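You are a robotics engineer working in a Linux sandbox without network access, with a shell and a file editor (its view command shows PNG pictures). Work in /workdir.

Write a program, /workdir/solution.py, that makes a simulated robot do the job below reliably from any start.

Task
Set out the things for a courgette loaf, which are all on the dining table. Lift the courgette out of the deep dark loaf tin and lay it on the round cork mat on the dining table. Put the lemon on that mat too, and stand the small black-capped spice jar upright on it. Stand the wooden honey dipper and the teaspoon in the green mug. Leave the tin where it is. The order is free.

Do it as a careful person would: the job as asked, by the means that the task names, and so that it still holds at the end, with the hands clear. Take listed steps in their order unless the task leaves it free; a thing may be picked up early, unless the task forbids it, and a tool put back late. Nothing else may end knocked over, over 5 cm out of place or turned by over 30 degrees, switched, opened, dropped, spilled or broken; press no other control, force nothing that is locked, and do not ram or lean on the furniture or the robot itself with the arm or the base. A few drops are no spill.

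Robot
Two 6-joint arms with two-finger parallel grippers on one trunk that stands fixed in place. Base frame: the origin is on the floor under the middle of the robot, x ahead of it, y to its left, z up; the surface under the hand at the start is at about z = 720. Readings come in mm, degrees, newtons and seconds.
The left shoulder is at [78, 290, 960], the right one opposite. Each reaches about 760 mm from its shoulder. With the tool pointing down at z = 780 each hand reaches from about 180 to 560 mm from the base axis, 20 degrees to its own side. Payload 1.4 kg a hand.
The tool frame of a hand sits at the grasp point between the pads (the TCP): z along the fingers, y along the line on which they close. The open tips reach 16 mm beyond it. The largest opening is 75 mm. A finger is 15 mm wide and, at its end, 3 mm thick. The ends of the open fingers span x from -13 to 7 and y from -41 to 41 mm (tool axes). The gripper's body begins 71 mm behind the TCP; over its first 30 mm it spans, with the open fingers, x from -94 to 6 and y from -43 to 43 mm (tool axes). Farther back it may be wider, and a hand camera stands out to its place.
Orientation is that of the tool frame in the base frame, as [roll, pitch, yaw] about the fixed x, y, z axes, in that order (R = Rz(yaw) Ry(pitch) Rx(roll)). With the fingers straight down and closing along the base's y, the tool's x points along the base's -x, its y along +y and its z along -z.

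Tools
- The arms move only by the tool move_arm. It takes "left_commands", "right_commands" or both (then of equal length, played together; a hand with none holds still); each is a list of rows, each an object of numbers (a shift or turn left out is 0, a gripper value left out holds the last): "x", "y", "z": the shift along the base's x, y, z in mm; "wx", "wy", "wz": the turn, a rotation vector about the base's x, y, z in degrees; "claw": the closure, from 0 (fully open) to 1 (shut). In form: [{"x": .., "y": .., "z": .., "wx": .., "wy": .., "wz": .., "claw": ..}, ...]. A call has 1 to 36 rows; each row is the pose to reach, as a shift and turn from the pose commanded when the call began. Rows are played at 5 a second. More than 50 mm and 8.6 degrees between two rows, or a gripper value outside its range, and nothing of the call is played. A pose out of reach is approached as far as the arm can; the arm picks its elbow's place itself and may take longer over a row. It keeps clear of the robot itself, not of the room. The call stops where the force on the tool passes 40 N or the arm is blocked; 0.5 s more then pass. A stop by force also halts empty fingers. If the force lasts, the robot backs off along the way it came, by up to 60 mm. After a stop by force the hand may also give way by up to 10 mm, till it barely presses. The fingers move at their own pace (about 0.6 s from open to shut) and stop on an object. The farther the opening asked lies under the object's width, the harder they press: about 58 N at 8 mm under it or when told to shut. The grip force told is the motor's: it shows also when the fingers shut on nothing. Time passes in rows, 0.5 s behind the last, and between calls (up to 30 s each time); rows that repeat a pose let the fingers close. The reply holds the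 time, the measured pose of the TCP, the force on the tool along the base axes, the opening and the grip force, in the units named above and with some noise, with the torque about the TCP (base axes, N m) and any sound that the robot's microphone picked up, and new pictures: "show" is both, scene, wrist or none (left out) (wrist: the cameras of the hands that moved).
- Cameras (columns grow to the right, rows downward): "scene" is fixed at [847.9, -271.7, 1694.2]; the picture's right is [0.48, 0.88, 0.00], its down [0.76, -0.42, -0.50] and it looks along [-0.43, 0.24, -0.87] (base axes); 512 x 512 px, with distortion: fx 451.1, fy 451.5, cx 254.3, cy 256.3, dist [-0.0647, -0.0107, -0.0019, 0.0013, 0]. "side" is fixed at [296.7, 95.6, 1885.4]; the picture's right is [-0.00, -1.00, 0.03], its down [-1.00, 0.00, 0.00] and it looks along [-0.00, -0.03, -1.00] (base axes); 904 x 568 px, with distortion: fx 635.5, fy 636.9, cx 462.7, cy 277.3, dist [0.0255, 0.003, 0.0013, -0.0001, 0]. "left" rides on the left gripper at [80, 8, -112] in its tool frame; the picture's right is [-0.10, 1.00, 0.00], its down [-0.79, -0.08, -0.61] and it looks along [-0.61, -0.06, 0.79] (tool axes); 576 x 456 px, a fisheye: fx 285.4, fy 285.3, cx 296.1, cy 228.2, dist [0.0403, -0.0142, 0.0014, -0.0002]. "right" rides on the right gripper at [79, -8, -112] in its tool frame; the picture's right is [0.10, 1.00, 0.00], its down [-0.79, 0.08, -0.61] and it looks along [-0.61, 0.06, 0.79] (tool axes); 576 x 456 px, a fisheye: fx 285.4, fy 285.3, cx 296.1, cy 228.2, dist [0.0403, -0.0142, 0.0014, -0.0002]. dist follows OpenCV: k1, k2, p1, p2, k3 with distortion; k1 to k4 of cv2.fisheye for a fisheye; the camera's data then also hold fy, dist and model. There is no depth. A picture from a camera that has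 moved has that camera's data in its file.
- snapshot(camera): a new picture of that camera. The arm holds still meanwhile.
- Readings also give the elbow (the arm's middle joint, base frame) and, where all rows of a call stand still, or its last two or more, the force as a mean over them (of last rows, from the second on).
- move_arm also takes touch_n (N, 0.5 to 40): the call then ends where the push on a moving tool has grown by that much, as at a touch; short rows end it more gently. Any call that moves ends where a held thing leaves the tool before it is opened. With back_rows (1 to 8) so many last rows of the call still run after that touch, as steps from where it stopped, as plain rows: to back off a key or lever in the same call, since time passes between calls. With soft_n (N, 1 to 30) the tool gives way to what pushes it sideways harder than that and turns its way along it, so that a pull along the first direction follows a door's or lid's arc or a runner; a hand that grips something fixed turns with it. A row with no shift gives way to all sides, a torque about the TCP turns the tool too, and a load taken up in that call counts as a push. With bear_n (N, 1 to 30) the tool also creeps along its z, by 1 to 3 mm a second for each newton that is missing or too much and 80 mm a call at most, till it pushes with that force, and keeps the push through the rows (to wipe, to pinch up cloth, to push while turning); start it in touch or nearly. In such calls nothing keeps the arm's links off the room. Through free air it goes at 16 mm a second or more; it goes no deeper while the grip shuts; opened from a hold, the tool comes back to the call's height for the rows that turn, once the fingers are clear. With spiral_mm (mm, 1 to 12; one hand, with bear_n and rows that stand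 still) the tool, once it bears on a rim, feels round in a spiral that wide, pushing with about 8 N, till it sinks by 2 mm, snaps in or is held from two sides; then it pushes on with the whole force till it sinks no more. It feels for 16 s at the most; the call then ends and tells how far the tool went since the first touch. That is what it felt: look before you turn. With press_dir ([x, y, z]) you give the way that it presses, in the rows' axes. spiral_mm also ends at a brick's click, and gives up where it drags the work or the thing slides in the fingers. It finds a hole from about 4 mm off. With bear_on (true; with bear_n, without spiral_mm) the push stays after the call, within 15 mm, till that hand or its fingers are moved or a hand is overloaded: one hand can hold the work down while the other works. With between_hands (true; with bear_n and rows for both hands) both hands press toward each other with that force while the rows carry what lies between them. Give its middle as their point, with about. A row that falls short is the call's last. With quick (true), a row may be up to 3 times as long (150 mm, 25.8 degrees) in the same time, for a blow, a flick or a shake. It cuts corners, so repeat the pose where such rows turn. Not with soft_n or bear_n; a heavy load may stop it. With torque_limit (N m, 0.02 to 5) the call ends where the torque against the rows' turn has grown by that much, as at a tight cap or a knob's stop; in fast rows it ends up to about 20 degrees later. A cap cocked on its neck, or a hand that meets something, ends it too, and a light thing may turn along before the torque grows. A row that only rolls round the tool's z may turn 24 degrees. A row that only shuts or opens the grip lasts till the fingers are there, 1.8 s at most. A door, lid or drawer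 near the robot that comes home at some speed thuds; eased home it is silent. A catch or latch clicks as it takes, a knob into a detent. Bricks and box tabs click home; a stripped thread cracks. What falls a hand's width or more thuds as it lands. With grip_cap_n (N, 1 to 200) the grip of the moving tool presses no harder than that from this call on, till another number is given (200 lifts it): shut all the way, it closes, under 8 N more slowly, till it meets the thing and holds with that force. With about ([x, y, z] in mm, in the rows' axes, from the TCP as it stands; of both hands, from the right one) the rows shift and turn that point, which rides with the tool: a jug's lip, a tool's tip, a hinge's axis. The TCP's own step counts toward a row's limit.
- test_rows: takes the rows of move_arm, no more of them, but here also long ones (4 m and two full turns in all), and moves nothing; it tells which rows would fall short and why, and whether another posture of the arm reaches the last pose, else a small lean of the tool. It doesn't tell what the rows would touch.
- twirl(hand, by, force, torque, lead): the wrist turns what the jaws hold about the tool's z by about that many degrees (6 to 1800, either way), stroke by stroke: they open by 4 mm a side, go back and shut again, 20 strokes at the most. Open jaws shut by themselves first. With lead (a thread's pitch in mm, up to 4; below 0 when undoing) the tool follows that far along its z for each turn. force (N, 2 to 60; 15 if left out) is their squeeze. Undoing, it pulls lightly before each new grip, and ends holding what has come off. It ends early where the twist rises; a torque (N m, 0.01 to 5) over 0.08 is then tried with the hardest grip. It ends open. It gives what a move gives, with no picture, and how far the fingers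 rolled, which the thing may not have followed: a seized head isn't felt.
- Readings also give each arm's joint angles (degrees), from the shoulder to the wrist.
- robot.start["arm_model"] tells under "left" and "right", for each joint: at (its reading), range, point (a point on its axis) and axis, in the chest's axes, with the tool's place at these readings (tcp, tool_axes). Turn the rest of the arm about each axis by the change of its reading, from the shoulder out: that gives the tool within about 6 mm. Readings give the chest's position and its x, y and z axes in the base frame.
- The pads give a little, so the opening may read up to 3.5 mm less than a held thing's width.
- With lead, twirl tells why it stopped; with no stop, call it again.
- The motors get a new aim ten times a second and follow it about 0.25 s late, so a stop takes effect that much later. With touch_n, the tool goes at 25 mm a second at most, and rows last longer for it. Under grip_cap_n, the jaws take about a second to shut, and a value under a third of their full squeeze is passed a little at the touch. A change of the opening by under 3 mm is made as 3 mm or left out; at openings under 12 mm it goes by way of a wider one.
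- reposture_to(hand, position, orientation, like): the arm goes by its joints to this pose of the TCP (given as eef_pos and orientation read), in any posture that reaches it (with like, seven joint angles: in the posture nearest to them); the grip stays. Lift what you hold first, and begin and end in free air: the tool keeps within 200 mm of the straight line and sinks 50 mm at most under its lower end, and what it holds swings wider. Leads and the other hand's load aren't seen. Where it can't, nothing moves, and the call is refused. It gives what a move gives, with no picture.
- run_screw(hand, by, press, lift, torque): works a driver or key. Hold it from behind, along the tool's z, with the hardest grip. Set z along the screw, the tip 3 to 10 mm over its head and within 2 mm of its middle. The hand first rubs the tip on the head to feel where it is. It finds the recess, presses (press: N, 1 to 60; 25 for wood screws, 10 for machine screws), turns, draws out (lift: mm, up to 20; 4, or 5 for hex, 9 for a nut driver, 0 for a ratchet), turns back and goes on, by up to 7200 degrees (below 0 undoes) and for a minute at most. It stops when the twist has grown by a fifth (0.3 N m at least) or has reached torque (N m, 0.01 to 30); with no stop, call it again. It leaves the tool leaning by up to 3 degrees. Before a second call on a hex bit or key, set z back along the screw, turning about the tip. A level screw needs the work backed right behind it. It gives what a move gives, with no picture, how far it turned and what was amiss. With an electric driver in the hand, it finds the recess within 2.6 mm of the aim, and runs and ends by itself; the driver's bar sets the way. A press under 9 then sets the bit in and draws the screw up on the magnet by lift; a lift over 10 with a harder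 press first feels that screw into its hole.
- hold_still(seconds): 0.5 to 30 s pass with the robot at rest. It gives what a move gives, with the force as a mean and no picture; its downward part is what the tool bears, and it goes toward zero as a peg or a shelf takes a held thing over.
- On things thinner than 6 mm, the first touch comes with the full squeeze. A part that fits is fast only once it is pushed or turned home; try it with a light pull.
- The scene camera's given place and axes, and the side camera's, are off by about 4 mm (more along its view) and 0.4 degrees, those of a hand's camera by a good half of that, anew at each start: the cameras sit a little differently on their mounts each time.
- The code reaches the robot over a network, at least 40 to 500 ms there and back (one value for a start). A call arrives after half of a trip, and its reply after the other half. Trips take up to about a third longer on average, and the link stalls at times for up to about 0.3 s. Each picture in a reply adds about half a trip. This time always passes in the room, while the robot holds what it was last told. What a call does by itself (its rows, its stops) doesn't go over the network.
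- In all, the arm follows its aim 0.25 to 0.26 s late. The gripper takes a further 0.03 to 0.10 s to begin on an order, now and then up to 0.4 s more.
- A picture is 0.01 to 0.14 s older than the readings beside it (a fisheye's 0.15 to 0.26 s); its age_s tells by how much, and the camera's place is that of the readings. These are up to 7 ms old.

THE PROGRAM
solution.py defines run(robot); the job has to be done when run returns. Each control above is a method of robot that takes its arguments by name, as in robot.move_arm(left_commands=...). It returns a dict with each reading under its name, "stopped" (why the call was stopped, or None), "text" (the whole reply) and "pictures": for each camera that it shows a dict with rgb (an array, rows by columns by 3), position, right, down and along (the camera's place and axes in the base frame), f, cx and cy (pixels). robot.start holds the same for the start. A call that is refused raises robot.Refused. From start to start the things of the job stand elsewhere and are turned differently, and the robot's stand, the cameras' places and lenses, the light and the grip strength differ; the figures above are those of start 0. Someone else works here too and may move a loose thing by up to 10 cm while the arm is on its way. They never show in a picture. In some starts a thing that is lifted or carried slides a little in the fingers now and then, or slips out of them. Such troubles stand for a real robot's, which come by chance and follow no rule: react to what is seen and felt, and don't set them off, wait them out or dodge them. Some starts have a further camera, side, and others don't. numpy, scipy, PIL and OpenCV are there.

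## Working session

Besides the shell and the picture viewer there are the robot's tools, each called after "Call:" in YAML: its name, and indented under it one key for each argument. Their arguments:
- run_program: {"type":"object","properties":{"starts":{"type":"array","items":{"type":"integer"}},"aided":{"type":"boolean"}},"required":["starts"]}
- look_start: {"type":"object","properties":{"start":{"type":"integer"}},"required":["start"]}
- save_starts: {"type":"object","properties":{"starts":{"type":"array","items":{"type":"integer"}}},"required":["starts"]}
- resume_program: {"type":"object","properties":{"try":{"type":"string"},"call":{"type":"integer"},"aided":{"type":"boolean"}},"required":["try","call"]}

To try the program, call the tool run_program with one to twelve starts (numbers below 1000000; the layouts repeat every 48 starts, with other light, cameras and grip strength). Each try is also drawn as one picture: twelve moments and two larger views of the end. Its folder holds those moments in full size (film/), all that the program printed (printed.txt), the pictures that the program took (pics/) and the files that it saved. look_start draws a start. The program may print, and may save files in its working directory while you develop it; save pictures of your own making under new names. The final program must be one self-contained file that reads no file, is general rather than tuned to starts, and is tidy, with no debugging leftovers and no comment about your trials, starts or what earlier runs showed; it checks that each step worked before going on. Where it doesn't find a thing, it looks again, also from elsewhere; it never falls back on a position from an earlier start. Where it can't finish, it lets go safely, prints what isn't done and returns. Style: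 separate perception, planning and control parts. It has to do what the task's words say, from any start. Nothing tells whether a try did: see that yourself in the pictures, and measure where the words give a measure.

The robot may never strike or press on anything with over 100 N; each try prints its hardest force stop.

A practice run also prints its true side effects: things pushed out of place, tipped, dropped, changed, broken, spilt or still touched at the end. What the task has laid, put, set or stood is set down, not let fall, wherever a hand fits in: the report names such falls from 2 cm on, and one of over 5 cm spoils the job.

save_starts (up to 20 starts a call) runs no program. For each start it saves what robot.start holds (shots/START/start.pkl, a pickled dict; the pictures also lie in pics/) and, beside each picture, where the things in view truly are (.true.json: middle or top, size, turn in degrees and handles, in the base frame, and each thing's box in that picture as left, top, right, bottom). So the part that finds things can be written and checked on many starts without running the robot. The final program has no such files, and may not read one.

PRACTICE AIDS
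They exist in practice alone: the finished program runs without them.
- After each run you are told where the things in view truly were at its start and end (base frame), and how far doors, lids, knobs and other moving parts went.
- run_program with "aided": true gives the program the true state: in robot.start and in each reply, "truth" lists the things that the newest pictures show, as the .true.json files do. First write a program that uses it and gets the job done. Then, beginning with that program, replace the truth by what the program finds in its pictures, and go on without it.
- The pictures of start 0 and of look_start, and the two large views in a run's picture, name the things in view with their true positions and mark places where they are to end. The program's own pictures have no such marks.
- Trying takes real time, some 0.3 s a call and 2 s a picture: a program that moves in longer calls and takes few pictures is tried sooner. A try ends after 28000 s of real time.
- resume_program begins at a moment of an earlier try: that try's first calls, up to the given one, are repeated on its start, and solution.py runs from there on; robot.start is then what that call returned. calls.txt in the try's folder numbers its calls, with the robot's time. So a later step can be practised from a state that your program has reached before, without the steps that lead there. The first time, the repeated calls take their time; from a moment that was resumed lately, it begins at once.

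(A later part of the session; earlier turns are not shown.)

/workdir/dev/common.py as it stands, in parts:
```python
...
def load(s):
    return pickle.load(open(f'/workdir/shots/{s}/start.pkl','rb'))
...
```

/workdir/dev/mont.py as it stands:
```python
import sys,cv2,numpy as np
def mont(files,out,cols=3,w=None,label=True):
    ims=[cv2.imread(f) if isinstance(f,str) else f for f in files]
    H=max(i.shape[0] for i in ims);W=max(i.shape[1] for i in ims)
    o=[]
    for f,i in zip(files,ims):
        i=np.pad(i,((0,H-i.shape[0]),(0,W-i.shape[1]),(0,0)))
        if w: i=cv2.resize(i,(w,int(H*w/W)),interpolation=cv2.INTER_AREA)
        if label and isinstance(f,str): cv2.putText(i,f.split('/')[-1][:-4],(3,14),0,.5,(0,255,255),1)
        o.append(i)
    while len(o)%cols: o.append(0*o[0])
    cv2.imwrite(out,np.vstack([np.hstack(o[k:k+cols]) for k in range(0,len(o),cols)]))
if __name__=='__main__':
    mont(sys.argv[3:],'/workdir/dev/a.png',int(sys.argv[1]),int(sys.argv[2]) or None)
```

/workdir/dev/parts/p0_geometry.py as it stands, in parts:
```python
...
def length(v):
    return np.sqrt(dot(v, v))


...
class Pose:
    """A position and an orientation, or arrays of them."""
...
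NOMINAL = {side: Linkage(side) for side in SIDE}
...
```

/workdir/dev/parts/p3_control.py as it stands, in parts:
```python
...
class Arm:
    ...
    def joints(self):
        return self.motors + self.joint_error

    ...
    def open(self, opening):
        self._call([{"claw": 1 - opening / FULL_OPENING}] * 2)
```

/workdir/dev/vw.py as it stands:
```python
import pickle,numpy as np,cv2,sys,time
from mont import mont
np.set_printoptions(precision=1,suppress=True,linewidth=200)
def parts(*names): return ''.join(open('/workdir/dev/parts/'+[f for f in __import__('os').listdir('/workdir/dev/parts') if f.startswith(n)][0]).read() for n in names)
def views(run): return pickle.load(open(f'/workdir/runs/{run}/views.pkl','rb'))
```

Call:
run_program:
  starts: [1,2,4,5,8,9,11,12]
  aided: true

```text
start 1: the program ran to its end; ended at 234 s after 139 calls; force stops 0; side effects: none; picture: runs/010_start1/film.png
truly, at the start (base frame, mm): courgette middle [420.0, 60.0, 747.0], turned -90.0 degrees; round place mat middle [560.0, -280.0, 723.0], turned -90.0 degrees; lemon middle [247.0, -62.0, 748.0], turned 176.0 degrees; jar of cinnamon middle [619.0, -17.0, 762.0], turned 71.0 degrees; honey dipper middle [585.0, 236.0, 732.0], turned 50.0 degrees; stoneware mug middle [659.0, 105.0, 764.0], turned 12.0 degrees; teaspoon middle [319.0, 78.0, 727.0], turned -83.0 degrees; loaf tin middle [420.0, 60.0, 755.0], turned -90.0 degrees
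truly, at the end (base frame, mm): courgette middle [569.0, -352.0, 749.0], turned -166.0 degrees; round place mat middle [560.0, -280.0, 723.0], turned -90.0 degrees; lemon middle [478.0, -232.0, 755.0], turned 94.0 degrees; jar of cinnamon middle [615.0, -205.0, 768.0], turned 57.0 degrees; honey dipper middle [653.0, 118.0, 792.0], turned -131.0 degrees; stoneware mug middle [659.0, 105.0, 764.0], turned 12.0 degrees; teaspoon middle [322.0, 75.0, 727.0], turned -88.0 degrees
7.0 tilt 7 0.0 [739.0, 809.0] 745.0 803.0 width 52.1
  in hand off [-4.4 -0.8 -1.7] yaw 96.0 105.0 tilt 7 -0.0 [749.0, 818.0] 754.0 812.0 width 52.1
  miss [ 0.4 -0.3  1.4]
  landed [ 1.7  0.5 -0.9] [-5.0, 0.4, 3.1]
  in hand off [-4.  -1.  -1.4] yaw 96.0 105.0 tilt 8 -0.0 [721.0, 790.0] 726.0 784.0 width 52.1
  opened [3.7 1.2 0.1]
  after [-12.   -0.4 -14.5] True
jar right cost 0.616151444325783 hold [-6.8 -3.2 -2.1] [  61.3  -68.1 -126.5] opening 72.44958480191154
  moved [-0. -0.  0.]
  miss [ 1.  -0.9  1.3]
  moved [ 0. -0.  0.]
  miss [-0.3 -1.5 -1.9]
  gripped 43.1 33.1 [0.2 1.  1. ] [-5.3, -3.1, 1.1]
  lift miss [2.1 0.6 1.9]
  lifted 43.1
  in hand off [1.2 2.6 1.4] yaw 71.0 31.0 tilt 1 89.0 [745.0, 830.0] 747.0 833.0 width 43.1
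  in hand off [-0.3  1.3  2.7] yaw 57.0 5.0 tilt 2 88.0 [745.0, 832.0] 748.0 834.0 width 43.1
  miss [-0.4 -1.  -0.1]
  landed [3.7 1.8 1. ] [-5.3, -1.1, 2.6]
  in hand off [0.2 0.1 1.7] yaw 57.0 -176.0 tilt 1 89.0 [726.0, 812.0] 728.0 813.0 width 43.1
  opened [4.1 0.2 2.3]
  after [ 2.9  1.4 -1.9] True
spoon left cost 3.54661027208807 hold [-49.4  -1.6  11.9] [  1.5 164.7  11.3] opening 38.54558983586337
  moved [0.  0.1 0. ]
  miss [ 0.7  1.3 -1.6]
  no registration
  moved [0. 0. 0.]
  miss [-0.5  1.1  0.2]
  gripped 0.0 43.4 [ 2.3 -3.7  3.1] [-3.2, 2.0, 8.8]
  no registration
  lift miss [-0.5 -0.2  4.6]
  lifted 0.0
spoon SETBACK the fingers are empty
dipper left cost 2.9388673309867888 hold [-48.8   0.6  11.4] [ -0.6 166.   -4.6] opening 41.94745009906519
  moved [-0.1 -0.2  0. ]
  miss [-0.5 -1.4  1.1]
  moved [-0.  0.  0.]
  miss [-2.1 -0.7 -0.9]
  gripped 7.0 57.4 [ 5.5  3.8 -0.7] [-3.0, 1.1, 6.1]
  lift miss [ 3.1 -0.6  4.3]
  lifted 7.0
  in hand off [ 0.8  2.  -2.5] yaw 44.0 44.0 tilt 1 3.0 [744.0, 769.0] 745.0 769.0 width 7.0
  in hand off [ 3.6 -1.7 -1.6] yaw -81.0 -91.0 tilt 82 -73.0 [831.0, 975.0] 832.0 967.0 width 7.0
  in hand off [ 2.5 -2.5 -1.9] yaw -81.0 -91.0 tilt 82 -73.0 [830.0, 974.0] 832.0 967.0 width 7.0
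  miss [-0.3  0.3 -1.9]
dipper SETBACK the arm fell short of its aim
  call 119 says heard: thud
spoon left cost 4.315668031623412 hold [-47.6  -1.7  12.3] [  2.  158.1  10.7] opening 32.87028727668061
  moved [-0. -0.  0.]
  miss [0.1 1.  0.5]
  no registration
  moved [0. 0. 0.]
  miss [-0.1  1.4 -0.8]
  gripped 0.0 41.7 [ 2.1 -3.   3.3] [-3.8, 3.0, 9.0]
  no registration
  lift miss [ 0.  -0.1  5.6]
  lifted 0.0
spoon SETBACK the fingers are empty
not done ['spoon']
calls 139 views 56 cpu 18

start 2: the program ran to its end; ended at 278 s after 154 calls; force stops 0; side effects: none; picture: runs/010_start2/film.png
truly, at the start (base frame, mm): courgette middle [370.0, 60.0, 747.0], turned -90.0 degrees; round place mat middle [510.0, -280.0, 723.0], turned -90.0 degrees; lemon middle [238.0, 22.0, 748.0], turned -178.0 degrees; jar of cinnamon middle [593.0, -45.0, 762.0], turned 170.0 degrees; honey dipper middle [509.0, 370.0, 732.0], turned -91.0 degrees; stoneware mug middle [611.0, 194.0, 764.0], turned 7.0 degrees; teaspoon middle [265.0, 155.0, 727.0], turned 89.0 degrees; loaf tin middle [370.0, 60.0, 755.0], turned -90.0 degrees
truly, at the end (base frame, mm): courgette middle [508.0, -351.0, 749.0], turned -165.0 degrees; round place mat middle [510.0, -280.0, 723.0], turned -90.0 degrees; lemon middle [444.0, -222.0, 754.0], turned 121.0 degrees; jar of cinnamon middle [565.0, -205.0, 768.0], turned 138.0 degrees; honey dipper middle [601.0, 190.0, 786.0], turned -123.0 degrees; stoneware mug middle [610.0, 189.0, 764.0], turned 13.0 degrees; teaspoon middle [614.0, 169.0, 793.0], turned 152.0 degrees
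0.5  3.8] yaw 121.0 105.0 tilt 4 -0.0 [724.0, 785.0] 730.0 788.0 width 54.1
  opened [ 0.6  0.1 -1.3]
  after [  6.6  10.3 -21.4] True
jar right cost 0.36472288906854045 hold [-7.7 -4.5 -1. ] [  57.   -83.3 -104.3] opening 74.47834130802393
  moved [-0. -0.  0.]
  miss [-0.8 -1.3 -0.2]
  moved [-0.  0.  0.]
  miss [-1.2 -2.  -0.3]
  gripped 42.9 32.4 [1.9 1.3 0.5] [-2.6, -0.8, 1.4]
  lift miss [ 0.7  1.  -0. ]
  lifted 42.9
  in hand off [ 2.   3.  -0.3] yaw 169.0 30.0 tilt 1 89.0 [748.0, 834.0] 749.0 835.0 width 42.9
  in hand off [1.8 2.  0.5] yaw 139.0 21.0 tilt 1 89.0 [753.0, 839.0] 755.0 840.0 width 42.9
  miss [ 0.1 -0.   1.4]
  landed [6.9 1.6 0.8] [0.2, 0.2, 1.6]
  in hand off [1.4 1.1 0.1] yaw 138.0 -165.0 tilt 1 88.0 [726.0, 812.0] 727.0 813.0 width 42.9
  opened [-0.1  0.1 -0.1]
  after [ 0.2  1.4 -1.4] True
spoon left cost 0.9868691153306441 hold [-24.6   1.7  11.9] [171.5   0.6   7.9] opening 32.684682471574476
  moved [-0.   0.1  0. ]
  miss [-0.3 -0.2  0.5]
  no registration
  moved [0. 0. 0.]
  miss [ 2.  -1.4 -0.2]
  gripped 6.5 54.9 [-3.7  3.1 -1.5] [-1.4, 0.9, 7.6]
  no registration
  lift miss [-1.5  0.6  5.4]
  lifted 6.5
  no registration
  in hand off [-3.2 -1.  -1.5] yaw 86.0 88.0 tilt 11 -0.0 [741.0, 764.0] 744.0 765.0 width 6.5
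  in hand off [-2.5  0.2 -2.5] yaw 145.0 148.0 tilt 74 -72.0 [826.0, 965.0] 825.0 959.0 width 6.5
  in hand off [-3.4  0.1 -2.8] yaw 145.0 148.0 tilt 74 -72.0 [826.0, 965.0] 825.0 959.0 width 6.5
  miss [-1.3 -0.9  0.9]
  miss [1.4 0.5 1.4]
  in hand off [-2.7  0.2 -1. ] yaw 148.0 150.0 tilt 74 -73.0 [727.0, 865.0] 726.0 861.0 width 6.5
  opened [ 0.1 -0.3  0.2]
  after [12.2 -7.8 -7.1] True
dipper left cost 3.716167699728684 hold [-40.2   0.3  11.2] [177.7   0.2  18.9] opening 48.93905086716137
  moved [-0.   0.1  0. ]
  miss [ 0.2 -0.1  0.9]
  moved [ 0.  -0.1  0. ]
  miss [-2.1 -0.   0.8]
  gripped 7.5 54.9 [ 6.1  2.  -0.6] [-5.0, -1.5, 6.0]
  lift miss [1.5 0.7 1.1]
  lifted 7.5
  in hand off [ 2.7 -0.9 -0.8] yaw -89.0 -90.0 tilt 2 4.0 [746.0, 772.0] 749.0 773.0 width 7.5
  in hand off [ 4.6  0.7 -0.7] yaw -118.0 -120.0 tilt 71 -67.0 [812.0, 954.0] 821.0 952.0 width 7.5
  in hand off [ 5.5  0.8 -2. ] yaw -118.0 -120.0 tilt 71 -67.0 [813.0, 954.0] 821.0 952.0 width 7.5
  miss [0.4 1.7 0.7]
  miss [-1.6 -0.   1.2]
  in hand off [ 5.   0.7 -7. ] yaw -122.0 -119.0 tilt 65 -68.0 [721.0, 859.0] 724.0 856.0 width 7.5
  opened [ 0.6 -6.8  0.3]
  after [-6.  -3.1 -4.3] True
not done []
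calls 154 views 62 cpu 20

start 4: the program ran to its end; ended at 256 s after 153 calls; force stops 0; side effects: none; picture: runs/010_start4/film.png
truly, at the start (base frame, mm): courgette middle [420.0, 60.0, 747.0], turned -90.0 degrees; round place mat middle [560.0, -280.0, 723.0], turned -90.0 degrees; lemon middle [308.0, -224.0, 748.0], turned 31.0 degrees; jar of cinnamon middle [639.0, -31.0, 762.0], turned -31.0 degrees; honey dipper middle [432.0, 275.0, 732.0], turned 79.0 degrees; stoneware mug middle [635.0, 184.0, 764.0], turned 74.0 degrees; teaspoon middle [262.0, 80.0, 727.0], turned 94.0 degrees; loaf tin middle [420.0, 60.0, 755.0], turned -90.0 degrees
truly, at the end (base frame, mm): courgette middle [569.0, -353.0, 749.0], turned -164.0 degrees; round place mat middle [560.0, -280.0, 723.0], turned -90.0 degrees; lemon middle [500.0, -228.0, 754.0], turned 30.0 degrees; jar of cinnamon middle [616.0, -204.0, 768.0], turned -30.0 degrees; honey dipper middle [641.0, 165.0, 786.0], turned 157.0 degrees; stoneware mug middle [635.0, 184.0, 764.0], turned 74.0 degrees; teaspoon middle [645.0, 157.0, 786.0], turned 156.0 degrees
.0] 755.0 813.0 width 50.4
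  miss [-1.2 -0.   0.5]
  landed [6.7 1.2 0.8] [1.8, 0.1, 2.2]
  in hand off [-4.5  0.9  1.4] yaw 30.0 30.0 tilt 3 2.0 [724.0, 786.0] 727.0 785.0 width 50.4
  opened [ 1.  -0.3 -0.6]
  after [ 5.5  3.1 -1. ] True
jar right cost 0.6107379708264171 hold [-9.3 -2.  -1.5] [  53.8  -67.3 -136.4] opening 74.88036003727885
  moved [ 0.1 -0.   0. ]
  miss [-1.2  0.6 -1.4]
  moved [ 0.  -0.1  0. ]
  miss [ 1.2 -0.1  0.5]
  gripped 43.2 30.4 [-2.3  0.2 -3.3] [-3.3, -3.2, 0.8]
  lift miss [ 0.  -0.  -0.3]
  lifted 43.2
  in hand off [-3.1  2.2 -0.3] yaw -30.0 23.0 tilt 0 90.0 [752.0, 838.0] 750.0 835.0 width 43.2
  in hand off [-3.9  1.7  0.7] yaw -30.0 5.0 tilt 1 89.0 [754.0, 840.0] 752.0 837.0 width 43.2
  miss [-1.1 -0.7  1.3]
  landed [ 5.9  0.9 -2.7] [-5.9, -0.6, 2.2]
  in hand off [-3.6  1.8  0.2] yaw -30.0 -162.0 tilt 1 89.0 [726.0, 812.0] 724.0 809.0 width 43.2
  opened [3.6 0.4 2.5]
  after [1.9 3.  2. ] True
spoon left cost 0.46714011965386987 hold [-33.6  -0.2  10.4] [-178.     0.2  -16.2] opening 41.272124697493595
  moved [-0.  0.  0.]
  miss [-0.1 -2.   1.4]
  no registration
  moved [0. 0. 0.]
  miss [ 1.  -1.5  0.6]
  gripped 6.9 52.3 [4.3 0.1 1.1] [-0.8, 2.2, 7.1]
  no registration
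  lift miss [ 1.3  2.5 -0.5]
  lifted 6.9
  no registration
  in hand off [-0.5 -2.   1.7] yaw 96.0 95.0 tilt 5 -1.0 [745.0, 765.0] 750.0 771.0 width 6.9
  in hand off [-2.7  0.4 -1.7] yaw 150.0 149.0 tilt 72 -71.0 [817.0, 955.0] 816.0 950.0 width 6.9
  in hand off [-1.6  1.3 -1.5] yaw 150.0 149.0 tilt 72 -71.0 [816.0, 955.0] 816.0 950.0 width 6.9
  miss [ 1.4 -0.8  3. ]
  miss [ 0.3 -0.6  1.2]
  in hand off [-2.3  1.8 -3.3] yaw 151.0 150.0 tilt 73 -72.0 [726.0, 864.0] 724.0 859.0 width 6.9
  opened [ 0.4 -0.   0.4]
  after [11.7 -3.8 -5.3] True
dipper left cost 5.436789179651209 hold [-46.2   0.9  11.3] [ -0.8 166.3  -6.6] opening 32.29067631225414
  moved [-0.   0.1  0. ]
  miss [ 0.2 -1.2  0.4]
  moved [-0. -0.  0.]
  miss [-1.  -1.4 -0.4]
  gripped 7.1 52.0 [ 1.6  0.9 -1.5] [-3.8, 0.7, 7.1]
  no registration
  lift miss [ 0.5 -0.4  0.8]
  lifted 7.1
  in hand off [-1.   2.5 -3.3] yaw 82.0 83.0 tilt 0 4.0 [749.0, 773.0] 749.0 773.0 width 7.1
  in hand off [ 2.9 -2.5 -1.9] yaw -122.0 -123.0 tilt 71 -67.0 [814.0, 955.0] 816.0 947.0 width 7.1
  in hand off [ 3.  -2.5 -1.9] yaw -123.0 -123.0 tilt 71 -67.0 [814.0, 955.0] 816.0 947.0 width 7.1
  miss [-0.2 -0.4 -1.8]
dipper SETBACK the arm fell short of its aim
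not done []
calls 153 views 59 cpu 18

start 5: the program ran to its end; ended at 219 s after 148 calls; force stops 0; side effects: none; picture: runs/010_start5/film.png
truly, at the start (base frame, mm): courgette middle [470.0, 10.0, 747.0], turned -90.0 degrees; round place mat middle [610.0, -330.0, 723.0], turned -90.0 degrees; lemon middle [315.0, -217.0, 748.0], turned 104.0 degrees; jar of cinnamon middle [586.0, -83.0, 762.0], turned -49.0 degrees; honey dipper middle [474.0, 268.0, 732.0], turned 88.0 degrees; stoneware mug middle [646.0, 95.0, 764.0], turned 5.0 degrees; teaspoon middle [305.0, -50.0, 727.0], turned 100.0 degrees; loaf tin middle [470.0, 10.0, 755.0], turned -90.0 degrees
truly, at the end (base frame, mm): courgette middle [580.0, -400.0, 749.0], turned 164.0 degrees; round place mat middle [610.0, -330.0, 723.0], turned -90.0 degrees; lemon middle [547.0, -283.0, 754.0], turned 47.0 degrees; jar of cinnamon middle [639.0, -281.0, 768.0], turned -64.0 degrees; honey dipper middle [640.0, 83.0, 789.0], turned 112.0 degrees; stoneware mug middle [645.0, 95.0, 764.0], turned 5.0 degrees; teaspoon middle [628.0, 73.0, 786.0], turned 140.0 degrees
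.5  2.  -1. ] yaw 47.0 45.0 tilt 2 1.0 [724.0, 785.0] 725.0 783.0 width 53.2
  opened [0. 0. 0.]
  after [0.1 0.6 0.9] True
jar right cost 0.7473784386774465 hold [-7.3 -5.1  0.4] [ 50.4 -93.1 -85.3] opening 75.0
  moved [-0.1 -0.   0. ]
  miss [-0.4 -0.8 -1.7]
  moved [-0.   0.1  0. ]
  miss [-0.4 -1.1 -1. ]
  gripped 42.9 32.5 [ 0.1 -0.4 -2.7] [0.8, 1.3, 0.7]
  no registration
  lift miss [3.6 0.5 1.7]
  lifted 42.9
  in hand off [-1.7  1.5 -2.1] yaw -49.0 7.0 tilt 1 89.0 [750.0, 836.0] 748.0 833.0 width 42.9
  in hand off [-0.9  1.1 -1.9] yaw -64.0 -4.0 tilt 1 89.0 [755.0, 841.0] 753.0 839.0 width 42.9
  miss [-0.3 -0.   0.3]
  landed [ 4.5 -0.5 -2.7] [-3.4, 0.0, 1.8]
  in hand off [-1.7  0.9 -3.2] yaw -64.0 -164.0 tilt 1 89.0 [726.0, 812.0] 722.0 808.0 width 42.9
  opened [ 1.6  0.1 -0.3]
  after [1.2 0.9 3.1] True
spoon left cost 0.709178094762775 hold [-34.1   0.3   9.6] [178.5   0.    1.1] opening 39.77711167332913
  moved [0.  0.4 0. ]
  miss [ 0.1  0.6 -3.1]
  moved [-0. -0.  0.]
  miss [ 1.1 -0.8  0.7]
  gripped 7.2 55.0 [-4.6 -4.6  0.7] [-3.9, 3.4, 5.9]
  no registration
  lift miss [-2.8 -0.6 -2.2]
  lifted 7.2
  in hand off [ 3.5 -1.   1.5] yaw 100.0 102.0 tilt 12 -0.0 [747.0, 768.0] 752.0 773.0 width 7.2
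  in hand off [ 9.6 -2.9  0.2] yaw 145.0 150.0 tilt 71 -72.0 [813.0, 950.0] 823.0 957.0 width 7.2
  in hand off [11.5 -2.6  0.6] yaw 145.0 150.0 tilt 71 -72.0 [810.0, 948.0] 823.0 957.0 width 7.2
  miss [-0.5  0.6  1.6]
  miss [-2.2  1.1 -4.1]
  in hand off [ 6.1 -3.4 -2.5] yaw 143.0 150.0 tilt 71 -74.0 [723.0, 860.0] 728.0 864.0 width 7.2
  opened [-3.   2.4 -7.3]
  after [ 4.5 -7.  -9.9] True
dipper left cost 4.500553437891359 hold [-34.1  -0.4  10. ] [-177.    -0.3   17. ] opening 36.65535628091159
  moved [ 0.  -0.1  0. ]
  miss [ 1.3 -0.8 -0.8]
  moved [ 0. -0.  0.]
  miss [-0.8 -0.5 -0. ]
  gripped 7.2 54.7 [ 3.7 -0.7 -0.2] [-1.9, 0.9, 6.8]
  lift miss [-2.4  0.9 -2.5]
  lifted 7.2
  in hand off [-0.6  1.  -1. ] yaw 81.0 82.0 tilt 1 4.0 [750.0, 775.0] 752.0 776.0 width 7.2
  in hand off [ 2.7 -3.6  1.5] yaw 121.0 120.0 tilt 77 -73.0 [812.0, 954.0] 818.0 953.0 width 7.2
  in hand off [ 3.8 -4.   0.2] yaw 121.0 120.0 tilt 77 -73.0 [811.0, 953.0] 818.0 953.0 width 7.2
  miss [-0.7 -0.2 -1. ]
  miss [-1.4 -0.6 -1.2]
  no registration
  in hand off [ 2.3 -2.9 -1.3] yaw 119.0 119.0 tilt 75 -73.0 [722.0, 864.0] 727.0 863.0 width 7.2
  opened [-1.3  0.  -1.9]
  no registration
  after [-1.3 -9.9 -6.2] True
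not done []
calls 148 views 62 cpu 18

start 8: the program ran to its end; ended at 242 s after 157 calls; force stops 0; side effects: none; picture: runs/010_start8/film.png
truly, at the start (base frame, mm): courgette middle [420.0, 160.0, 747.0], turned -90.0 degrees; round place mat middle [560.0, -180.0, 723.0], turned -90.0 degrees; lemon middle [264.0, 23.0, 748.0], turned 97.0 degrees; jar of cinnamon middle [551.0, 43.0, 762.0], turned -103.0 degrees; honey dipper middle [561.0, 368.0, 732.0], turned 16.0 degrees; stoneware mug middle [647.0, 239.0, 764.0], turned -147.0 degrees; teaspoon middle [312.0, 170.0, 727.0], turned 85.0 degrees; loaf tin middle [420.0, 160.0, 755.0], turned -90.0 degrees
truly, at the end (base frame, mm): courgette middle [563.0, -249.0, 749.0], turned -167.0 degrees; round place mat middle [560.0, -180.0, 723.0], turned -90.0 degrees; lemon middle [485.0, -132.0, 754.0], turned 75.0 degrees; jar of cinnamon middle [611.0, -104.0, 768.0], turned -119.0 degrees; honey dipper middle [655.0, 258.0, 786.0], turned -73.0 degrees; stoneware mug middle [647.0, 239.0, 764.0], turned -147.0 degrees; teaspoon middle [679.0, 257.0, 784.0], turned 164.0 degrees
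] yaw 75.0 75.0 tilt 0 0.0 [726.0, 783.0] 724.0 782.0 width 52.9
  opened [ 1.1  0.6 -3.3]
  after [-2.1 -0.5  1.8] True
jar right cost 0.24044466685536459 hold [-7.7 -4.5 -1. ] [  57.   -83.3 -104.3] opening 74.47834130802393
  moved [-0.1  0.   0. ]
  miss [0.6 0.6 0.7]
  moved [0.1 0.1 0. ]
  miss [-0.9 -0.2 -0.1]
  gripped 42.9 33.3 [1.2 0.5 0.7] [-5.7, -4.9, 1.1]
  lift miss [2.6 2.3 1. ]
  lifted 42.9
  in hand off [0.6 3.3 0.7] yaw -104.0 18.0 tilt 0 89.0 [747.0, 832.0] 748.0 834.0 width 42.9
  in hand off [0.8 2.4 0.7] yaw -119.0 -16.0 tilt 0 90.0 [753.0, 838.0] 754.0 840.0 width 42.9
  miss [ 1.8 -0.9  1.1]
  landed [ 1.6  2.  -0.4] [-5.1, -2.0, 2.3]
  in hand off [-0.2  1.  -0.2] yaw -119.0 -151.0 tilt 1 89.0 [726.0, 812.0] 726.0 811.0 width 42.9
  opened [3.4 1.2 1.3]
  after [ 1.   2.  -0.2] True
spoon left cost 0.6798105320224308 hold [-37.5   0.9  11.2] [174.5   0.6  14.9] opening 30.927191869571534
  no registration
  moved [0. 0. 0.]
  miss [-0.   0.3  1.1]
  no registration
  moved [0. 0. 0.]
  miss [-0.1  0.9  0.2]
  gripped 7.0 55.2 [-4.3  1.  -1.1] [-2.3, 0.3, 6.2]
  no registration
  lift miss [-0.8 -0.3 -1.4]
  lifted 7.0
  no registration
  in hand off [-0.5 -3.  -0.4] yaw 84.0 85.0 tilt 2 0.0 [750.0, 766.0] 752.0 773.0 width 7.0
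  in hand off [ 0.2  0.7 -2.5] yaw 180.0 -180.0 tilt 72 -71.0 [820.0, 958.0] 821.0 955.0 width 7.0
  in hand off [ 1.   0.7 -1.9] yaw 180.0 -180.0 tilt 72 -71.0 [819.0, 956.0] 821.0 955.0 width 7.0
  miss [-0.6  1.5  0.2]
  miss [ 0.4  0.1 -0.3]
  in hand off [ 0.4  1.8 -3.3] yaw 179.0 180.0 tilt 74 -73.0 [726.0, 864.0] 726.0 862.0 width 7.0
  opened [ 0.3  0.4 -0.6]
  after [11.7  2.5 -7.8] True
dipper left cost 4.2554114390477285 hold [-50.3  -1.2  11.8] [  1.5 158.1   7.9] opening 35.71899783176322
  moved [0.  0.1 0. ]
  miss [-0.2  0.3 -1.1]
  moved [0. 0. 0.]
  miss [ 0.2  0.3 -0.4]
  gripped 7.8 54.5 [ 6.5 -2.8 -1.3] [-4.1, -1.2, 6.5]
  lift miss [ 2.8 -1.1  1.9]
  lifted 7.8
  in hand off [ 0.5  1.9 -3.9] yaw 19.0 19.0 tilt 2 4.0 [747.0, 772.0] 748.0 772.0 width 7.8
  in hand off [-1.9 -1.5 -3. ] yaw -86.0 -90.0 tilt 75 -68.0 [810.0, 953.0] 815.0 947.0 width 7.8
  in hand off [-1.9 -1.4 -3.1] yaw -86.0 -90.0 tilt 75 -68.0 [810.0, 953.0] 815.0 947.0 width 7.8
  miss [-2.   0.8 -3.1]
  miss [  2.9  -2.3 -34.9]
  in hand off [-0.6 -1.8 -3.8] yaw -84.0 -90.0 tilt 74 -68.0 [757.0, 900.0] 761.0 892.0 width 7.8
  opened [ 0.3  0.3 -1. ]
  after [-16.4  -1.9 -40.3] True
not done []
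calls 157 views 62 cpu 19

start 9: the program ran to its end; ended at 266 s after 147 calls; force stops 0; side effects: none; picture: runs/010_start9/film.png
truly, at the start (base frame, mm): courgette middle [370.0, 160.0, 747.0], turned -90.0 degrees; round place mat middle [510.0, -180.0, 723.0], turned -90.0 degrees; lemon middle [208.0, -3.0, 748.0], turned -50.0 degrees; jar of cinnamon middle [488.0, 46.0, 762.0], turned 78.0 degrees; honey dipper middle [412.0, 414.0, 732.0], turned 31.0 degrees; stoneware mug middle [564.0, 322.0, 764.0], turned 79.0 degrees; teaspoon middle [238.0, 156.0, 727.0], turned -94.0 degrees; loaf tin middle [370.0, 160.0, 755.0], turned -90.0 degrees
truly, at the end (base frame, mm): courgette middle [511.0, -251.0, 749.0], turned -165.0 degrees; round place mat middle [510.0, -180.0, 723.0], turned -90.0 degrees; lemon middle [436.0, -110.0, 754.0], turned -89.0 degrees; jar of cinnamon middle [563.0, -104.0, 768.0], turned 46.0 degrees; honey dipper middle [572.0, 307.0, 783.0], turned -157.0 degrees; stoneware mug middle [564.0, 322.0, 764.0], turned 79.0 degrees; teaspoon middle [583.0, 303.0, 789.0], turned -178.0 degrees
0.8, -0.2, 2.7]
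  in hand off [-2.8 -2.1  0.5] yaw -89.0 -90.0 tilt 3 -0.0 [723.0, 786.0] 727.0 785.0 width 51.3
  opened [-1.4  0.7  0.2]
  after [-1.5 -0.3 -1.2] True
jar right cost 0.407364155812411 hold [-7.  -5.3 -1.1] [ 61.3 -80.2 -98.6] opening 71.9144124303868
  moved [-0.  0.  0.]
  miss [0.8 0.8 2. ]
  moved [0. 0. 0.]
  miss [-2.2 -0.4  0.1]
  gripped 42.9 33.5 [2.6 0.5 0.1] [-3.9, -2.8, 1.4]
  lift miss [ 1.2 -0.4 -1.7]
  lifted 42.9
  in hand off [ 2.5  1.  -0. ] yaw 77.0 -44.0 tilt 1 90.0 [750.0, 836.0] 751.0 837.0 width 42.9
  in hand off [ 2.1 -0.5 -0.6] yaw 47.0 2.0 tilt 2 89.0 [752.0, 838.0] 753.0 838.0 width 42.9
  miss [-0.4 -0.3  1.7]
  landed [6.9 3.1 2.3] [-0.5, -0.5, -0.4]
  in hand off [ 1.7 -0.9 -0.7] yaw 47.0 -156.0 tilt 1 88.0 [728.0, 814.0] 728.0 814.0 width 42.9
  opened [ 2.  -0.1 -1. ]
  after [-2.1  0.8 -2.7] True
spoon left cost 2.297905591741362 hold [-32.1   0.9  11.4] [169.8   1.7  45.1] opening 29.624763888315776
  moved [-0.  -0.1  0. ]
  miss [1.7 0.2 1.6]
  moved [-0.  -0.1  0. ]
  miss [1.4 0.6 0.8]
  gripped 6.8 57.9 [ 4.3 -3.8 -0.1] [-0.6, 2.3, 6.8]
  lift miss [ 1.6 -1.   0.2]
  lifted 6.8
  in hand off [-1.   4.4  2.2] yaw -92.0 -91.0 tilt 3 -1.0 [744.0, 765.0] 749.0 770.0 width 6.8
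  in hand off [1.  2.  2.5] yaw -177.0 180.0 tilt 76 -71.0 [813.0, 953.0] 819.0 953.0 width 6.8
  in hand off [0.9 2.  2.5] yaw -177.0 180.0 tilt 76 -71.0 [813.0, 953.0] 819.0 953.0 width 6.8
  miss [ 0.6 -0.4  1.6]
  miss [-0.4  0.5 -1.6]
  in hand off [0.1 1.1 2.5] yaw -176.0 -180.0 tilt 77 -73.0 [723.0, 864.0] 729.0 864.0 width 6.8
  opened [-0.8 -0.2 -1.9]
  after [15.8  1.9 -6.9] True
dipper left cost 3.0928959440359503 hold [-49.4  -0.3  10.8] [  0.3 165.4   2.2] opening 42.6059867972367
  moved [0.  0.1 0. ]
  miss [-1.2 -0.1 -0.4]
  no registration
  moved [0. 0. 0.]
  miss [-1.1 -0.8 -1.5]
  gripped 7.0 58.2 [5.2 1.1 1.3] [-4.1, -2.1, 7.1]
  no registration
  lift miss [2.  0.8 5.2]
  lifted 7.0
  in hand off [ 3.2  3.2 -2.1] yaw 30.0 30.0 tilt 2 3.0 [740.0, 767.0] 744.0 768.0 width 7.0
  in hand off [ 1.3 -1.3 -1. ] yaw -126.0 -122.0 tilt 73 -68.0 [813.0, 955.0] 817.0 948.0 width 7.0
  in hand off [ 1.3 -1.3 -1. ] yaw -126.0 -122.0 tilt 73 -68.0 [813.0, 955.0] 817.0 948.0 width 7.0
  miss [ 1.  -0.4 -0.8]
  miss [-2.4  1.3 -2.4]
  in hand off [ 1.2 -1.3 -1.6] yaw -122.0 -119.0 tilt 73 -68.0 [725.0, 867.0] 728.0 860.0 width 7.0
  opened [-0.  -0.3 -0.1]
  after [ 14.7  -7.2 -11. ] True
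not done []
calls 147 views 62 cpu 20

start 11: the program ran to its end; ended at 220 s after 152 calls; force stops 0; side effects: none; picture: runs/010_start11/film.png
truly, at the start (base frame, mm): courgette middle [420.0, 110.0, 747.0], turned -90.0 degrees; round place mat middle [560.0, -230.0, 723.0], turned -90.0 degrees; lemon middle [314.0, -184.0, 748.0], turned -2.0 degrees; jar of cinnamon middle [564.0, 58.0, 762.0], turned -159.0 degrees; honey dipper middle [460.0, 372.0, 732.0], turned -4.0 degrees; stoneware mug middle [650.0, 188.0, 764.0], turned 0.0 degrees; teaspoon middle [290.0, 77.0, 727.0], turned 60.0 degrees; loaf tin middle [420.0, 110.0, 755.0], turned -90.0 degrees
truly, at the end (base frame, mm): courgette middle [569.0, -303.0, 749.0], turned -164.0 degrees; round place mat middle [560.0, -230.0, 723.0], turned -90.0 degrees; lemon middle [497.0, -181.0, 754.0], turned -15.0 degrees; jar of cinnamon middle [636.0, -155.0, 768.0], turned -173.0 degrees; honey dipper middle [633.0, 192.0, 787.0], turned -138.0 degrees; stoneware mug middle [645.0, 192.0, 764.0], turned 0.0 degrees; teaspoon middle [636.0, 184.0, 781.0], turned 134.0 degrees
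idth 53.5
  miss [-0.3  0.7  2.3]
  landed [ 9.9  1.2 -0.4] [0.5, 0.8, 0.1]
  in hand off [ 1.7 -0.2 -0.4] yaw -15.0 -15.0 tilt 2 2.0 [725.0, 785.0] 726.0 784.0 width 53.5
  opened [ 0.1  0.4 -0.5]
  after [-0.9  0.3  0.2] True
jar right cost 0.5698327510560384 hold [-7.9 -2.6 -3.3] [  71.2  -48.5 -137.6] opening 71.93008999228512
  moved [-0. -0.  0.]
  miss [1.8 0.4 0.3]
  moved [0. 0. 0.]
  miss [0.6 0.9 1.1]
  gripped 43.1 34.1 [-1.1 -0.4 -2.1] [3.8, 2.5, -0.4]
  no registration
  lift miss [ 0.7  1.8 -0.8]
  lifted 43.1
  in hand off [-2.8  3.1 -1.2] yaw -158.0 29.0 tilt 0 89.0 [752.0, 837.0] 750.0 835.0 width 43.1
  in hand off [-2.4  1.6 -1.6] yaw -173.0 26.0 tilt 1 88.0 [753.0, 839.0] 750.0 836.0 width 43.1
  miss [-0.1 -1.2  1.1]
  landed [ 2.1  1.3 -3.7] [-2.0, -0.7, 0.6]
  in hand off [-3.8  1.2 -1.8] yaw -173.0 -171.0 tilt 1 89.0 [726.0, 812.0] 723.0 808.0 width 43.1
  opened [2.9 0.8 0.5]
  after [1.9 2.2 3.2] True
spoon left cost 0.5185584468541196 hold [-34.1   0.3   9.6] [178.5   0.    1.1] opening 39.77711167332913
  moved [-0.   0.1  0. ]
  miss [ 1.6 -0.4 -0.1]
  moved [-0.  0.  0.]
  miss [ 1.1 -1.4  1.3]
  gripped 1.5 58.3 [-3.9  3.5 -1.5] [-3.0, 1.6, 7.3]
  no registration
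  lift miss [-1.7  0.8 -0.2]
  lifted 1.5
  in hand off [ -1.9   0.4 -10.5] yaw 52.0 62.0 tilt 88 -0.0 [741.0, 792.0] 750.0 771.0 width 1.5
  in hand off [ -0.4   2.6 -11.2] yaw 130.0 151.0 tilt 97 -72.0 [825.0, 962.0] 822.0 956.0 width 1.5
  in hand off [ -0.2   3.5 -11.7] yaw 131.0 151.0 tilt 97 -72.0 [824.0, 962.0] 822.0 956.0 width 1.5
  miss [-1.3 -0.6 -0.5]
  miss [-0.6  0.2 -1.3]
  in hand off [  0.4   1.7 -11.6] yaw 128.0 149.0 tilt 98 -74.0 [730.0, 869.0] 729.0 865.0 width 1.5
  opened [-2.7  0.5 -5.5]
  after [ -0.    0.8 -11.9] True
dipper left cost 4.415148018444904 hold [-46.6   1.2  11.4] [ -1.5 158.3  -8.1] opening 31.602799687912352
  moved [0. 0. 0.]
  miss [-1.4 -1.2 -0.2]
  no registration
  moved [0. 0. 0.]
  miss [-1.7 -0.3 -1.1]
  gripped 7.2 58.4 [3.  1.4 0.2] [-3.5, -0.2, 6.7]
  no registration
  lift miss [-0.2 -1.1  4.7]
  lifted 7.2
  no registration
  in hand off [ 1.2  1.3 -2.9] yaw -3.0 -2.0 tilt 3 4.0 [743.0, 768.0] 745.0 769.0 width 7.2
  in hand off [-1.9 -2.8  0.6] yaw -83.0 -89.0 tilt 75 -68.0 [813.0, 956.0] 821.0 952.0 width 7.2
  in hand off [-2.1 -3.7  0.1] yaw -83.0 -89.0 tilt 75 -68.0 [812.0, 955.0] 821.0 952.0 width 7.2
  miss [-0.5  0.7  2.2]
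dipper SETBACK the arm fell short of its aim
not done []
calls 152 views 59 cpu 17

start 12: the program crashed; ended at 159 s after 93 calls; force stops 0; side effects: none; picture: runs/010_start12/film.png
truly, at the start (base frame, mm): courgette middle [420.0, 110.0, 747.0], turned -90.0 degrees; round place mat middle [560.0, -230.0, 723.0], turned -90.0 degrees; lemon middle [293.0, -122.0, 748.0], turned 36.0 degrees; jar of cinnamon middle [646.0, 59.0, 762.0], turned 70.0 degrees; honey dipper middle [538.0, 366.0, 732.0], turned -167.0 degrees; stoneware mug middle [653.0, 201.0, 764.0], turned -87.0 degrees; teaspoon middle [283.0, 117.0, 727.0], turned -56.0 degrees; loaf tin middle [420.0, 110.0, 755.0], turned -90.0 degrees
truly, at the end (base frame, mm): courgette middle [563.0, -300.0, 749.0], turned -166.0 degrees; round place mat middle [560.0, -230.0, 723.0], turned -90.0 degrees; lemon middle [487.0, -182.0, 754.0], turned 15.0 degrees; jar of cinnamon middle [611.0, -155.0, 768.0], turned 68.0 degrees; honey dipper middle [538.0, 366.0, 732.0], turned -167.0 degrees; stoneware mug middle [653.0, 201.0, 764.0], turned -87.0 degrees; teaspoon middle [316.0, 58.0, 727.0], turned -56.0 degrees; loaf tin middle [420.0, 110.0, 755.0], turned -90.0 degrees
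off [-1.7  2.3 -0.4] yaw -166.0 -165.0 tilt 3 -0.0 [725.0, 774.0] 726.0 772.0 width 39.5
  opened [ 3.4 -0.1  0.1]
  after [0.6 1.6 0.9] True
lemon right cost 0.8376413272595786 hold [-6.6 -0.  -2.5] [ -0.  175.9  -0.7] opening 75.0
  moved [-0.   0.1  0. ]
  miss [1.3 0.9 0.5]
  moved [-0.2  0.   0. ]
  miss [-0.   0.3  0.9]
  gripped 53.5 29.4 [ 1.7  0.4 -0.7] [-2.1, -0.8, -0.4]
  lift miss [1.8 1.6 1.4]
  lifted 53.2
  in hand off [ 0.9  1.6 -0.5] yaw 36.0 36.0 tilt 2 -1.0 [748.0, 808.0] 749.0 807.0 width 53.2
  in hand off [ 1.4  1.7 -0.7] yaw 15.0 15.0 tilt 2 -0.0 [753.0, 812.0] 752.0 810.0 width 53.2
  miss [ 1.   0.2 -0.5]
  landed [ 0.7  0.2 -1.2] [-2.5, -1.9, 2.4]
  in hand off [ 1.2  1.3 -1.2] yaw 15.0 15.0 tilt 2 -0.0 [725.0, 784.0] 725.0 783.0 width 53.2
  opened [ 1.1  0.1 -1.6]
  after [-1.6  0.   1.1] True
jar right cost 1.1592148612038107 hold [-8.3 -0.9 -0.7] [  43.2  -72.4 -141.5] opening 75.0
  moved [-0. -0.  0.]
  miss [ 0.5 -0.9  0. ]
  no registration
  moved [0. 0. 0.]
  miss [-0.4 -1.4 -1. ]
  gripped 43.1 33.6 [1.1 0.7 0.7] [-5.1, -3.2, 1.0]
  no registration
  lift miss [3.7 2.2 3.9]
  lifted 43.1
  no registration
  in hand off [2.  4.6 0.1] yaw 68.0 31.0 tilt 2 88.0 [743.0, 830.0] 746.0 832.0 width 43.1
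  in hand off [0.6 1.2 1.7] yaw 68.0 7.0 tilt 2 88.0 [750.0, 837.0] 751.0 837.0 width 43.1
  miss [1.  0.7 1.8]
  landed [ 2.4 -0.2 -0.3] [-4.8, -0.2, 5.2]
  in hand off [-1.3  2.4  1.9] yaw 68.0 -160.0 tilt 0 90.0 [726.0, 811.0] 726.0 812.0 width 43.1
  opened [1.5 0.6 0.7]
  after [ 0.4  3.3 -0.4] True
spoon left cost 4.312633134063116 hold [-47.    2.   12.3] [ -1.1 169.9 -13.5] opening 38.85883246551328
  moved [-0.  0.  0.]
  miss [ 1.6 -0.9  0.1]
  moved [ 33. -59.   0.]
calls 93 views 37 cpu 11
Traceback (most recent call last):
  File "solution.py", line 1614, in run
    _plain_run(_Spy(robot))
    ~~~~~~~~~~^^^^^^^^^^^^^
  File "solution.py", line 1563, in run
    Job(robot).run()
    ~~~~~~~~~~~~~~^^
  File "solution.py", line 1551, in run
    self.take(arm, name, grasp)
    ~~~~~~~~~^^^^^^^^^^^^^^^^^^
  File "solution.py", line 1471, in take
    print('  miss', arm.settle(grasp.tool.shifted(5 * Z), 2.5))
                               ^^^^^^^^^^
AttributeError: 'numpy.bool' object has no attribute 'tool'
```

```bash
cd /workdir/dev; cat >> vw.py <<'EOF'
def calls(run): return pickle.load(open(f'/workdir/runs/{run}/calls.pkl','rb'))
def rd(r,h):
    from scipy.spatial.transform import Rotation
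    return np.array(r[h+'_eef_pos']),Rotation.from_euler('xyz',r[h+'_orientation'],degrees=True).as_matrix()
EOF
cat > t23.py <<'EOF'
from vw import *
exec(parts('p0'))
for run in ('010_start1','010_start4','010_start8','010_start11'):
    st,C=calls(run); last=st; print(run)
    for k,(key,a,r) in enumerate(C):
        if key!='move_arm': continue
        h='left' if 'left_commands' in a else 'right'; row=a[h+'_commands'][-1]
        d=np.array([row.get(x,0) for x in 'xyz']); got=rd(r,h)[0]-rd(last,h)[0]
        if length(d-got)>25:
            q0=NOMINAL[h].joints(Pose(*rd(last,h)));q=NOMINAL[h].joints(Pose(*rd(r,h)))
            print(k+1,h,len(a[h+'_commands']),round(r['time_s']-last['time_s'],1),'asked',d,'got',got,'q',q,'dq',q-q0,'F',r[h+'_contact_force'],'other',r['right_eef_pos'],r['left_eef_pos'])
        last=r
EOF
python3 t23.py; ls ../runs/010_start4/pics/*right.png | tail -7;  ls ../runs/010_start8/pics/*right.png | tail -7
```

```text
010_start1
72 right 6 2.4 asked [ 6.2  2.4 53.2] got [-1.9 -1.  27.5] q [26.2 63.  58.5 17.6 -6.8 -2.5] dq [-0.1 -3.1 -0.6  4.1 -0.2  0.1] F [5.7, 2.6, -3.7] other [607.8, -11.0, 793.8] [180.7, 509.5, 1038.1]
118 left 7 1.5 asked [ -1.4 -10.  -62.8] got [ -2.1  -4.  -19. ] q [-33.3  63.2  54.1  32.8 -61.1 109.1] dq [-0.5  1.4  1.5 -2.5 -0.  -0.7] F [-2.7, 2.1, 2.7] other [576.3, -48.7, 976.8] [629.1, 124.0, 925.0]
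010_start4
76 right 7 2.6 asked [ 9.3 -0.7 55.4] got [-3.5 -3.2 23.6] q [ 22.5  68.1  54.9  14.9 -11.2  -8.2] dq [-0.2 -3.  -0.3  4.7 -0.3  0. ] F [3.2, 0.9, -4.8] other [632.5, -34.3, 769.6] [179.4, 508.6, 1036.8]
80 right 10 3.7 asked [ -42.9 -180.9  -27.2] got [ -35.6 -177.6    0. ] q [  4.1  50.6  87.2   3.3 -23.6 -22.2] dq [-18.4 -16.9  32.5 -10.7 -12.3 -13.9] F [-1.0, 0.3, 1.2] other [602.7, -209.4, 779.9] [179.3, 508.6, 1036.9]
145 left 7 1.6 asked [-15.8  -6.  -64. ] got [ -6.4  -1.2 -28.3] q [-26.4  62.7  49.   50.1 -52.6 107.5] dq [-0.4  0.6  4.8 -3.2 -0.1 -0.5] F [1.3, -0.7, 0.7] other [473.2, 82.9, 915.4] [632.8, 192.0, 916.2]
010_start8
26 right 10 3.0 asked [ 10.4   6.8 101.9] got [-7.8 -5.3 65.9] q [ 50.6  67.4  38.1  52.6 -19.6 -40.3] dq [  0.3  -2.9 -10.1  16.1   0.1   0. ] F [9.4, 9.0, -4.1] other [402.4, 162.2, 818.7] [179.6, 510.1, 1037.9]
77 right 6 2.1 asked [-0.5  0.2 45. ] got [-7.4 -5.2 19.9] q [37.8 64.7 53.7 30.7 11.7 16.5] dq [ 0.  -3.5  1.9  2.8 -0.1 -0. ] F [6.8, 4.8, -2.8] other [539.2, 43.9, 781.8] [179.0, 510.1, 1038.3]
143 left 6 1.3 asked [  5.2  -7.4 -47.7] got [  2.1  -3.4 -13.4] q [-18.   67.   46.4  43.5 -48.  104.1] dq [-0.3  2.1 -1.1 -0.6 -0.  -0.1] F [-4.8, 2.2, 1.9] other [578.6, 85.1, 912.1] [660.2, 264.9, 883.7]
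144 left 5 1.0 asked [  2.1  -2.2 -35. ] got [0.  0.  0.1] q [-18.   67.1  46.1  43.8 -48.  103.9] dq [-0.   0.1 -0.3  0.3 -0.  -0.1] F [-5.5, 2.7, 0.8] other [578.5, 85.1, 912.0] [660.2, 264.9, 883.8]
145 left 5 0.8 asked [  2.1  -2.2 -35.1] got [0.1 0.  0. ] q [-18.   67.2  46.   43.8 -48.  104. ] dq [ 0.   0.  -0.1  0.   0.   0. ] F [-5.8, 1.8, 0.9] other [578.5, 85.2, 912.1] [660.3, 264.9, 883.8]
146 left 5 1.1 asked [  2.   -2.2 -35.1] got [0. 0. 0.] q [-18.   67.2  46.   43.8 -48.  104. ] dq [0. 0. 0. 0. 0. 0.] F [-5.7, 3.7, 0.7] other [578.5, 85.2, 912.1] [660.3, 264.9, 883.8]
010_start11
23 right 10 2.8 asked [ 14.8   7.6 108.6] got [-6.  -6.6 70.6] q [ 48.1  67.1  37.8  62.7 -15.6 -41.3] dq [ -0.1  -2.8 -10.9  16.7  -0.2  -0. ] F [0.5, 0.4, -4.0] other [405.0, 109.4, 814.7] [179.7, 509.5, 1037.8]
76 right 6 2.0 asked [ 4.6  2.7 47.9] got [-5.8 -3.3 18.7] q [ 33.4  69.4  46.5  32.1 -11.6 -15.3] dq [ 0.1 -1.9 -1.2  4.8  0.1  0.4] F [1.2, 0.6, -3.5] other [552.4, 51.5, 774.4] [178.6, 509.1, 1038.1]
143 left 5 0.9 asked [  3.3  -9.7 -36.4] got [-0.3 -0.4 -3.6] q [-24.8  60.5  59.2  44.4 -48.3  97. ] dq [-0.1  0.5 -0.  -0.2 -0.1 -0.1] F [-0.6, -0.1, 1.2] other [547.1, 18.9, 903.6] [613.6, 213.5, 875.5]
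144 left 5 0.8 asked [ -0.4  -7.4 -38.3] got [-0.1  0.   0. ] q [-24.8  60.5  59.3  44.4 -48.3  97. ] dq [-0. -0.  0. -0. -0. -0.] F [0.1, 0.8, 2.0] other [547.1, 18.9, 903.6] [613.5, 213.5, 875.5]
../runs/010_start4/pics/095_right.png
../runs/010_start4/pics/100_right.png
../runs/010_start4/pics/104_right.png
../runs/010_start4/pics/124_right.png
../runs/010_start4/pics/134_right.png
../runs/010_start4/pics/140_right.png
../runs/010_start4/pics/162_right.png
../runs/010_start8/pics/107_right.png
../runs/010_start8/pics/128_right.png
../runs/010_start8/pics/134_right.png
../runs/010_start8/pics/139_right.png
../runs/010_start8/pics/159_right.png
../runs/010_start8/pics/171_right.png
../runs/010_start8/pics/176_right.png
```

```bash
cd /workdir/dev; cat > t24.py <<'EOF'
from vw import *
ims=[]
for s in (2,4,5,8,9,11):
    V=views(f'010_start{s}'); seen=set()
    for v in V:
        l=v['arms']['left']['load']
        if v['name']=='right' and l and l['name'] not in seen:
            seen.add(l['name']); im=v['rgb'][:,:,::-1].copy(); cv2.putText(im,f"{s} {v['call']}",(3,14),0,.5,(0,255,255),1); ims.append(im[:330])
mont(ims,'a.png',3)
EOF
python3 t24.py
```

```text
(no output)
```

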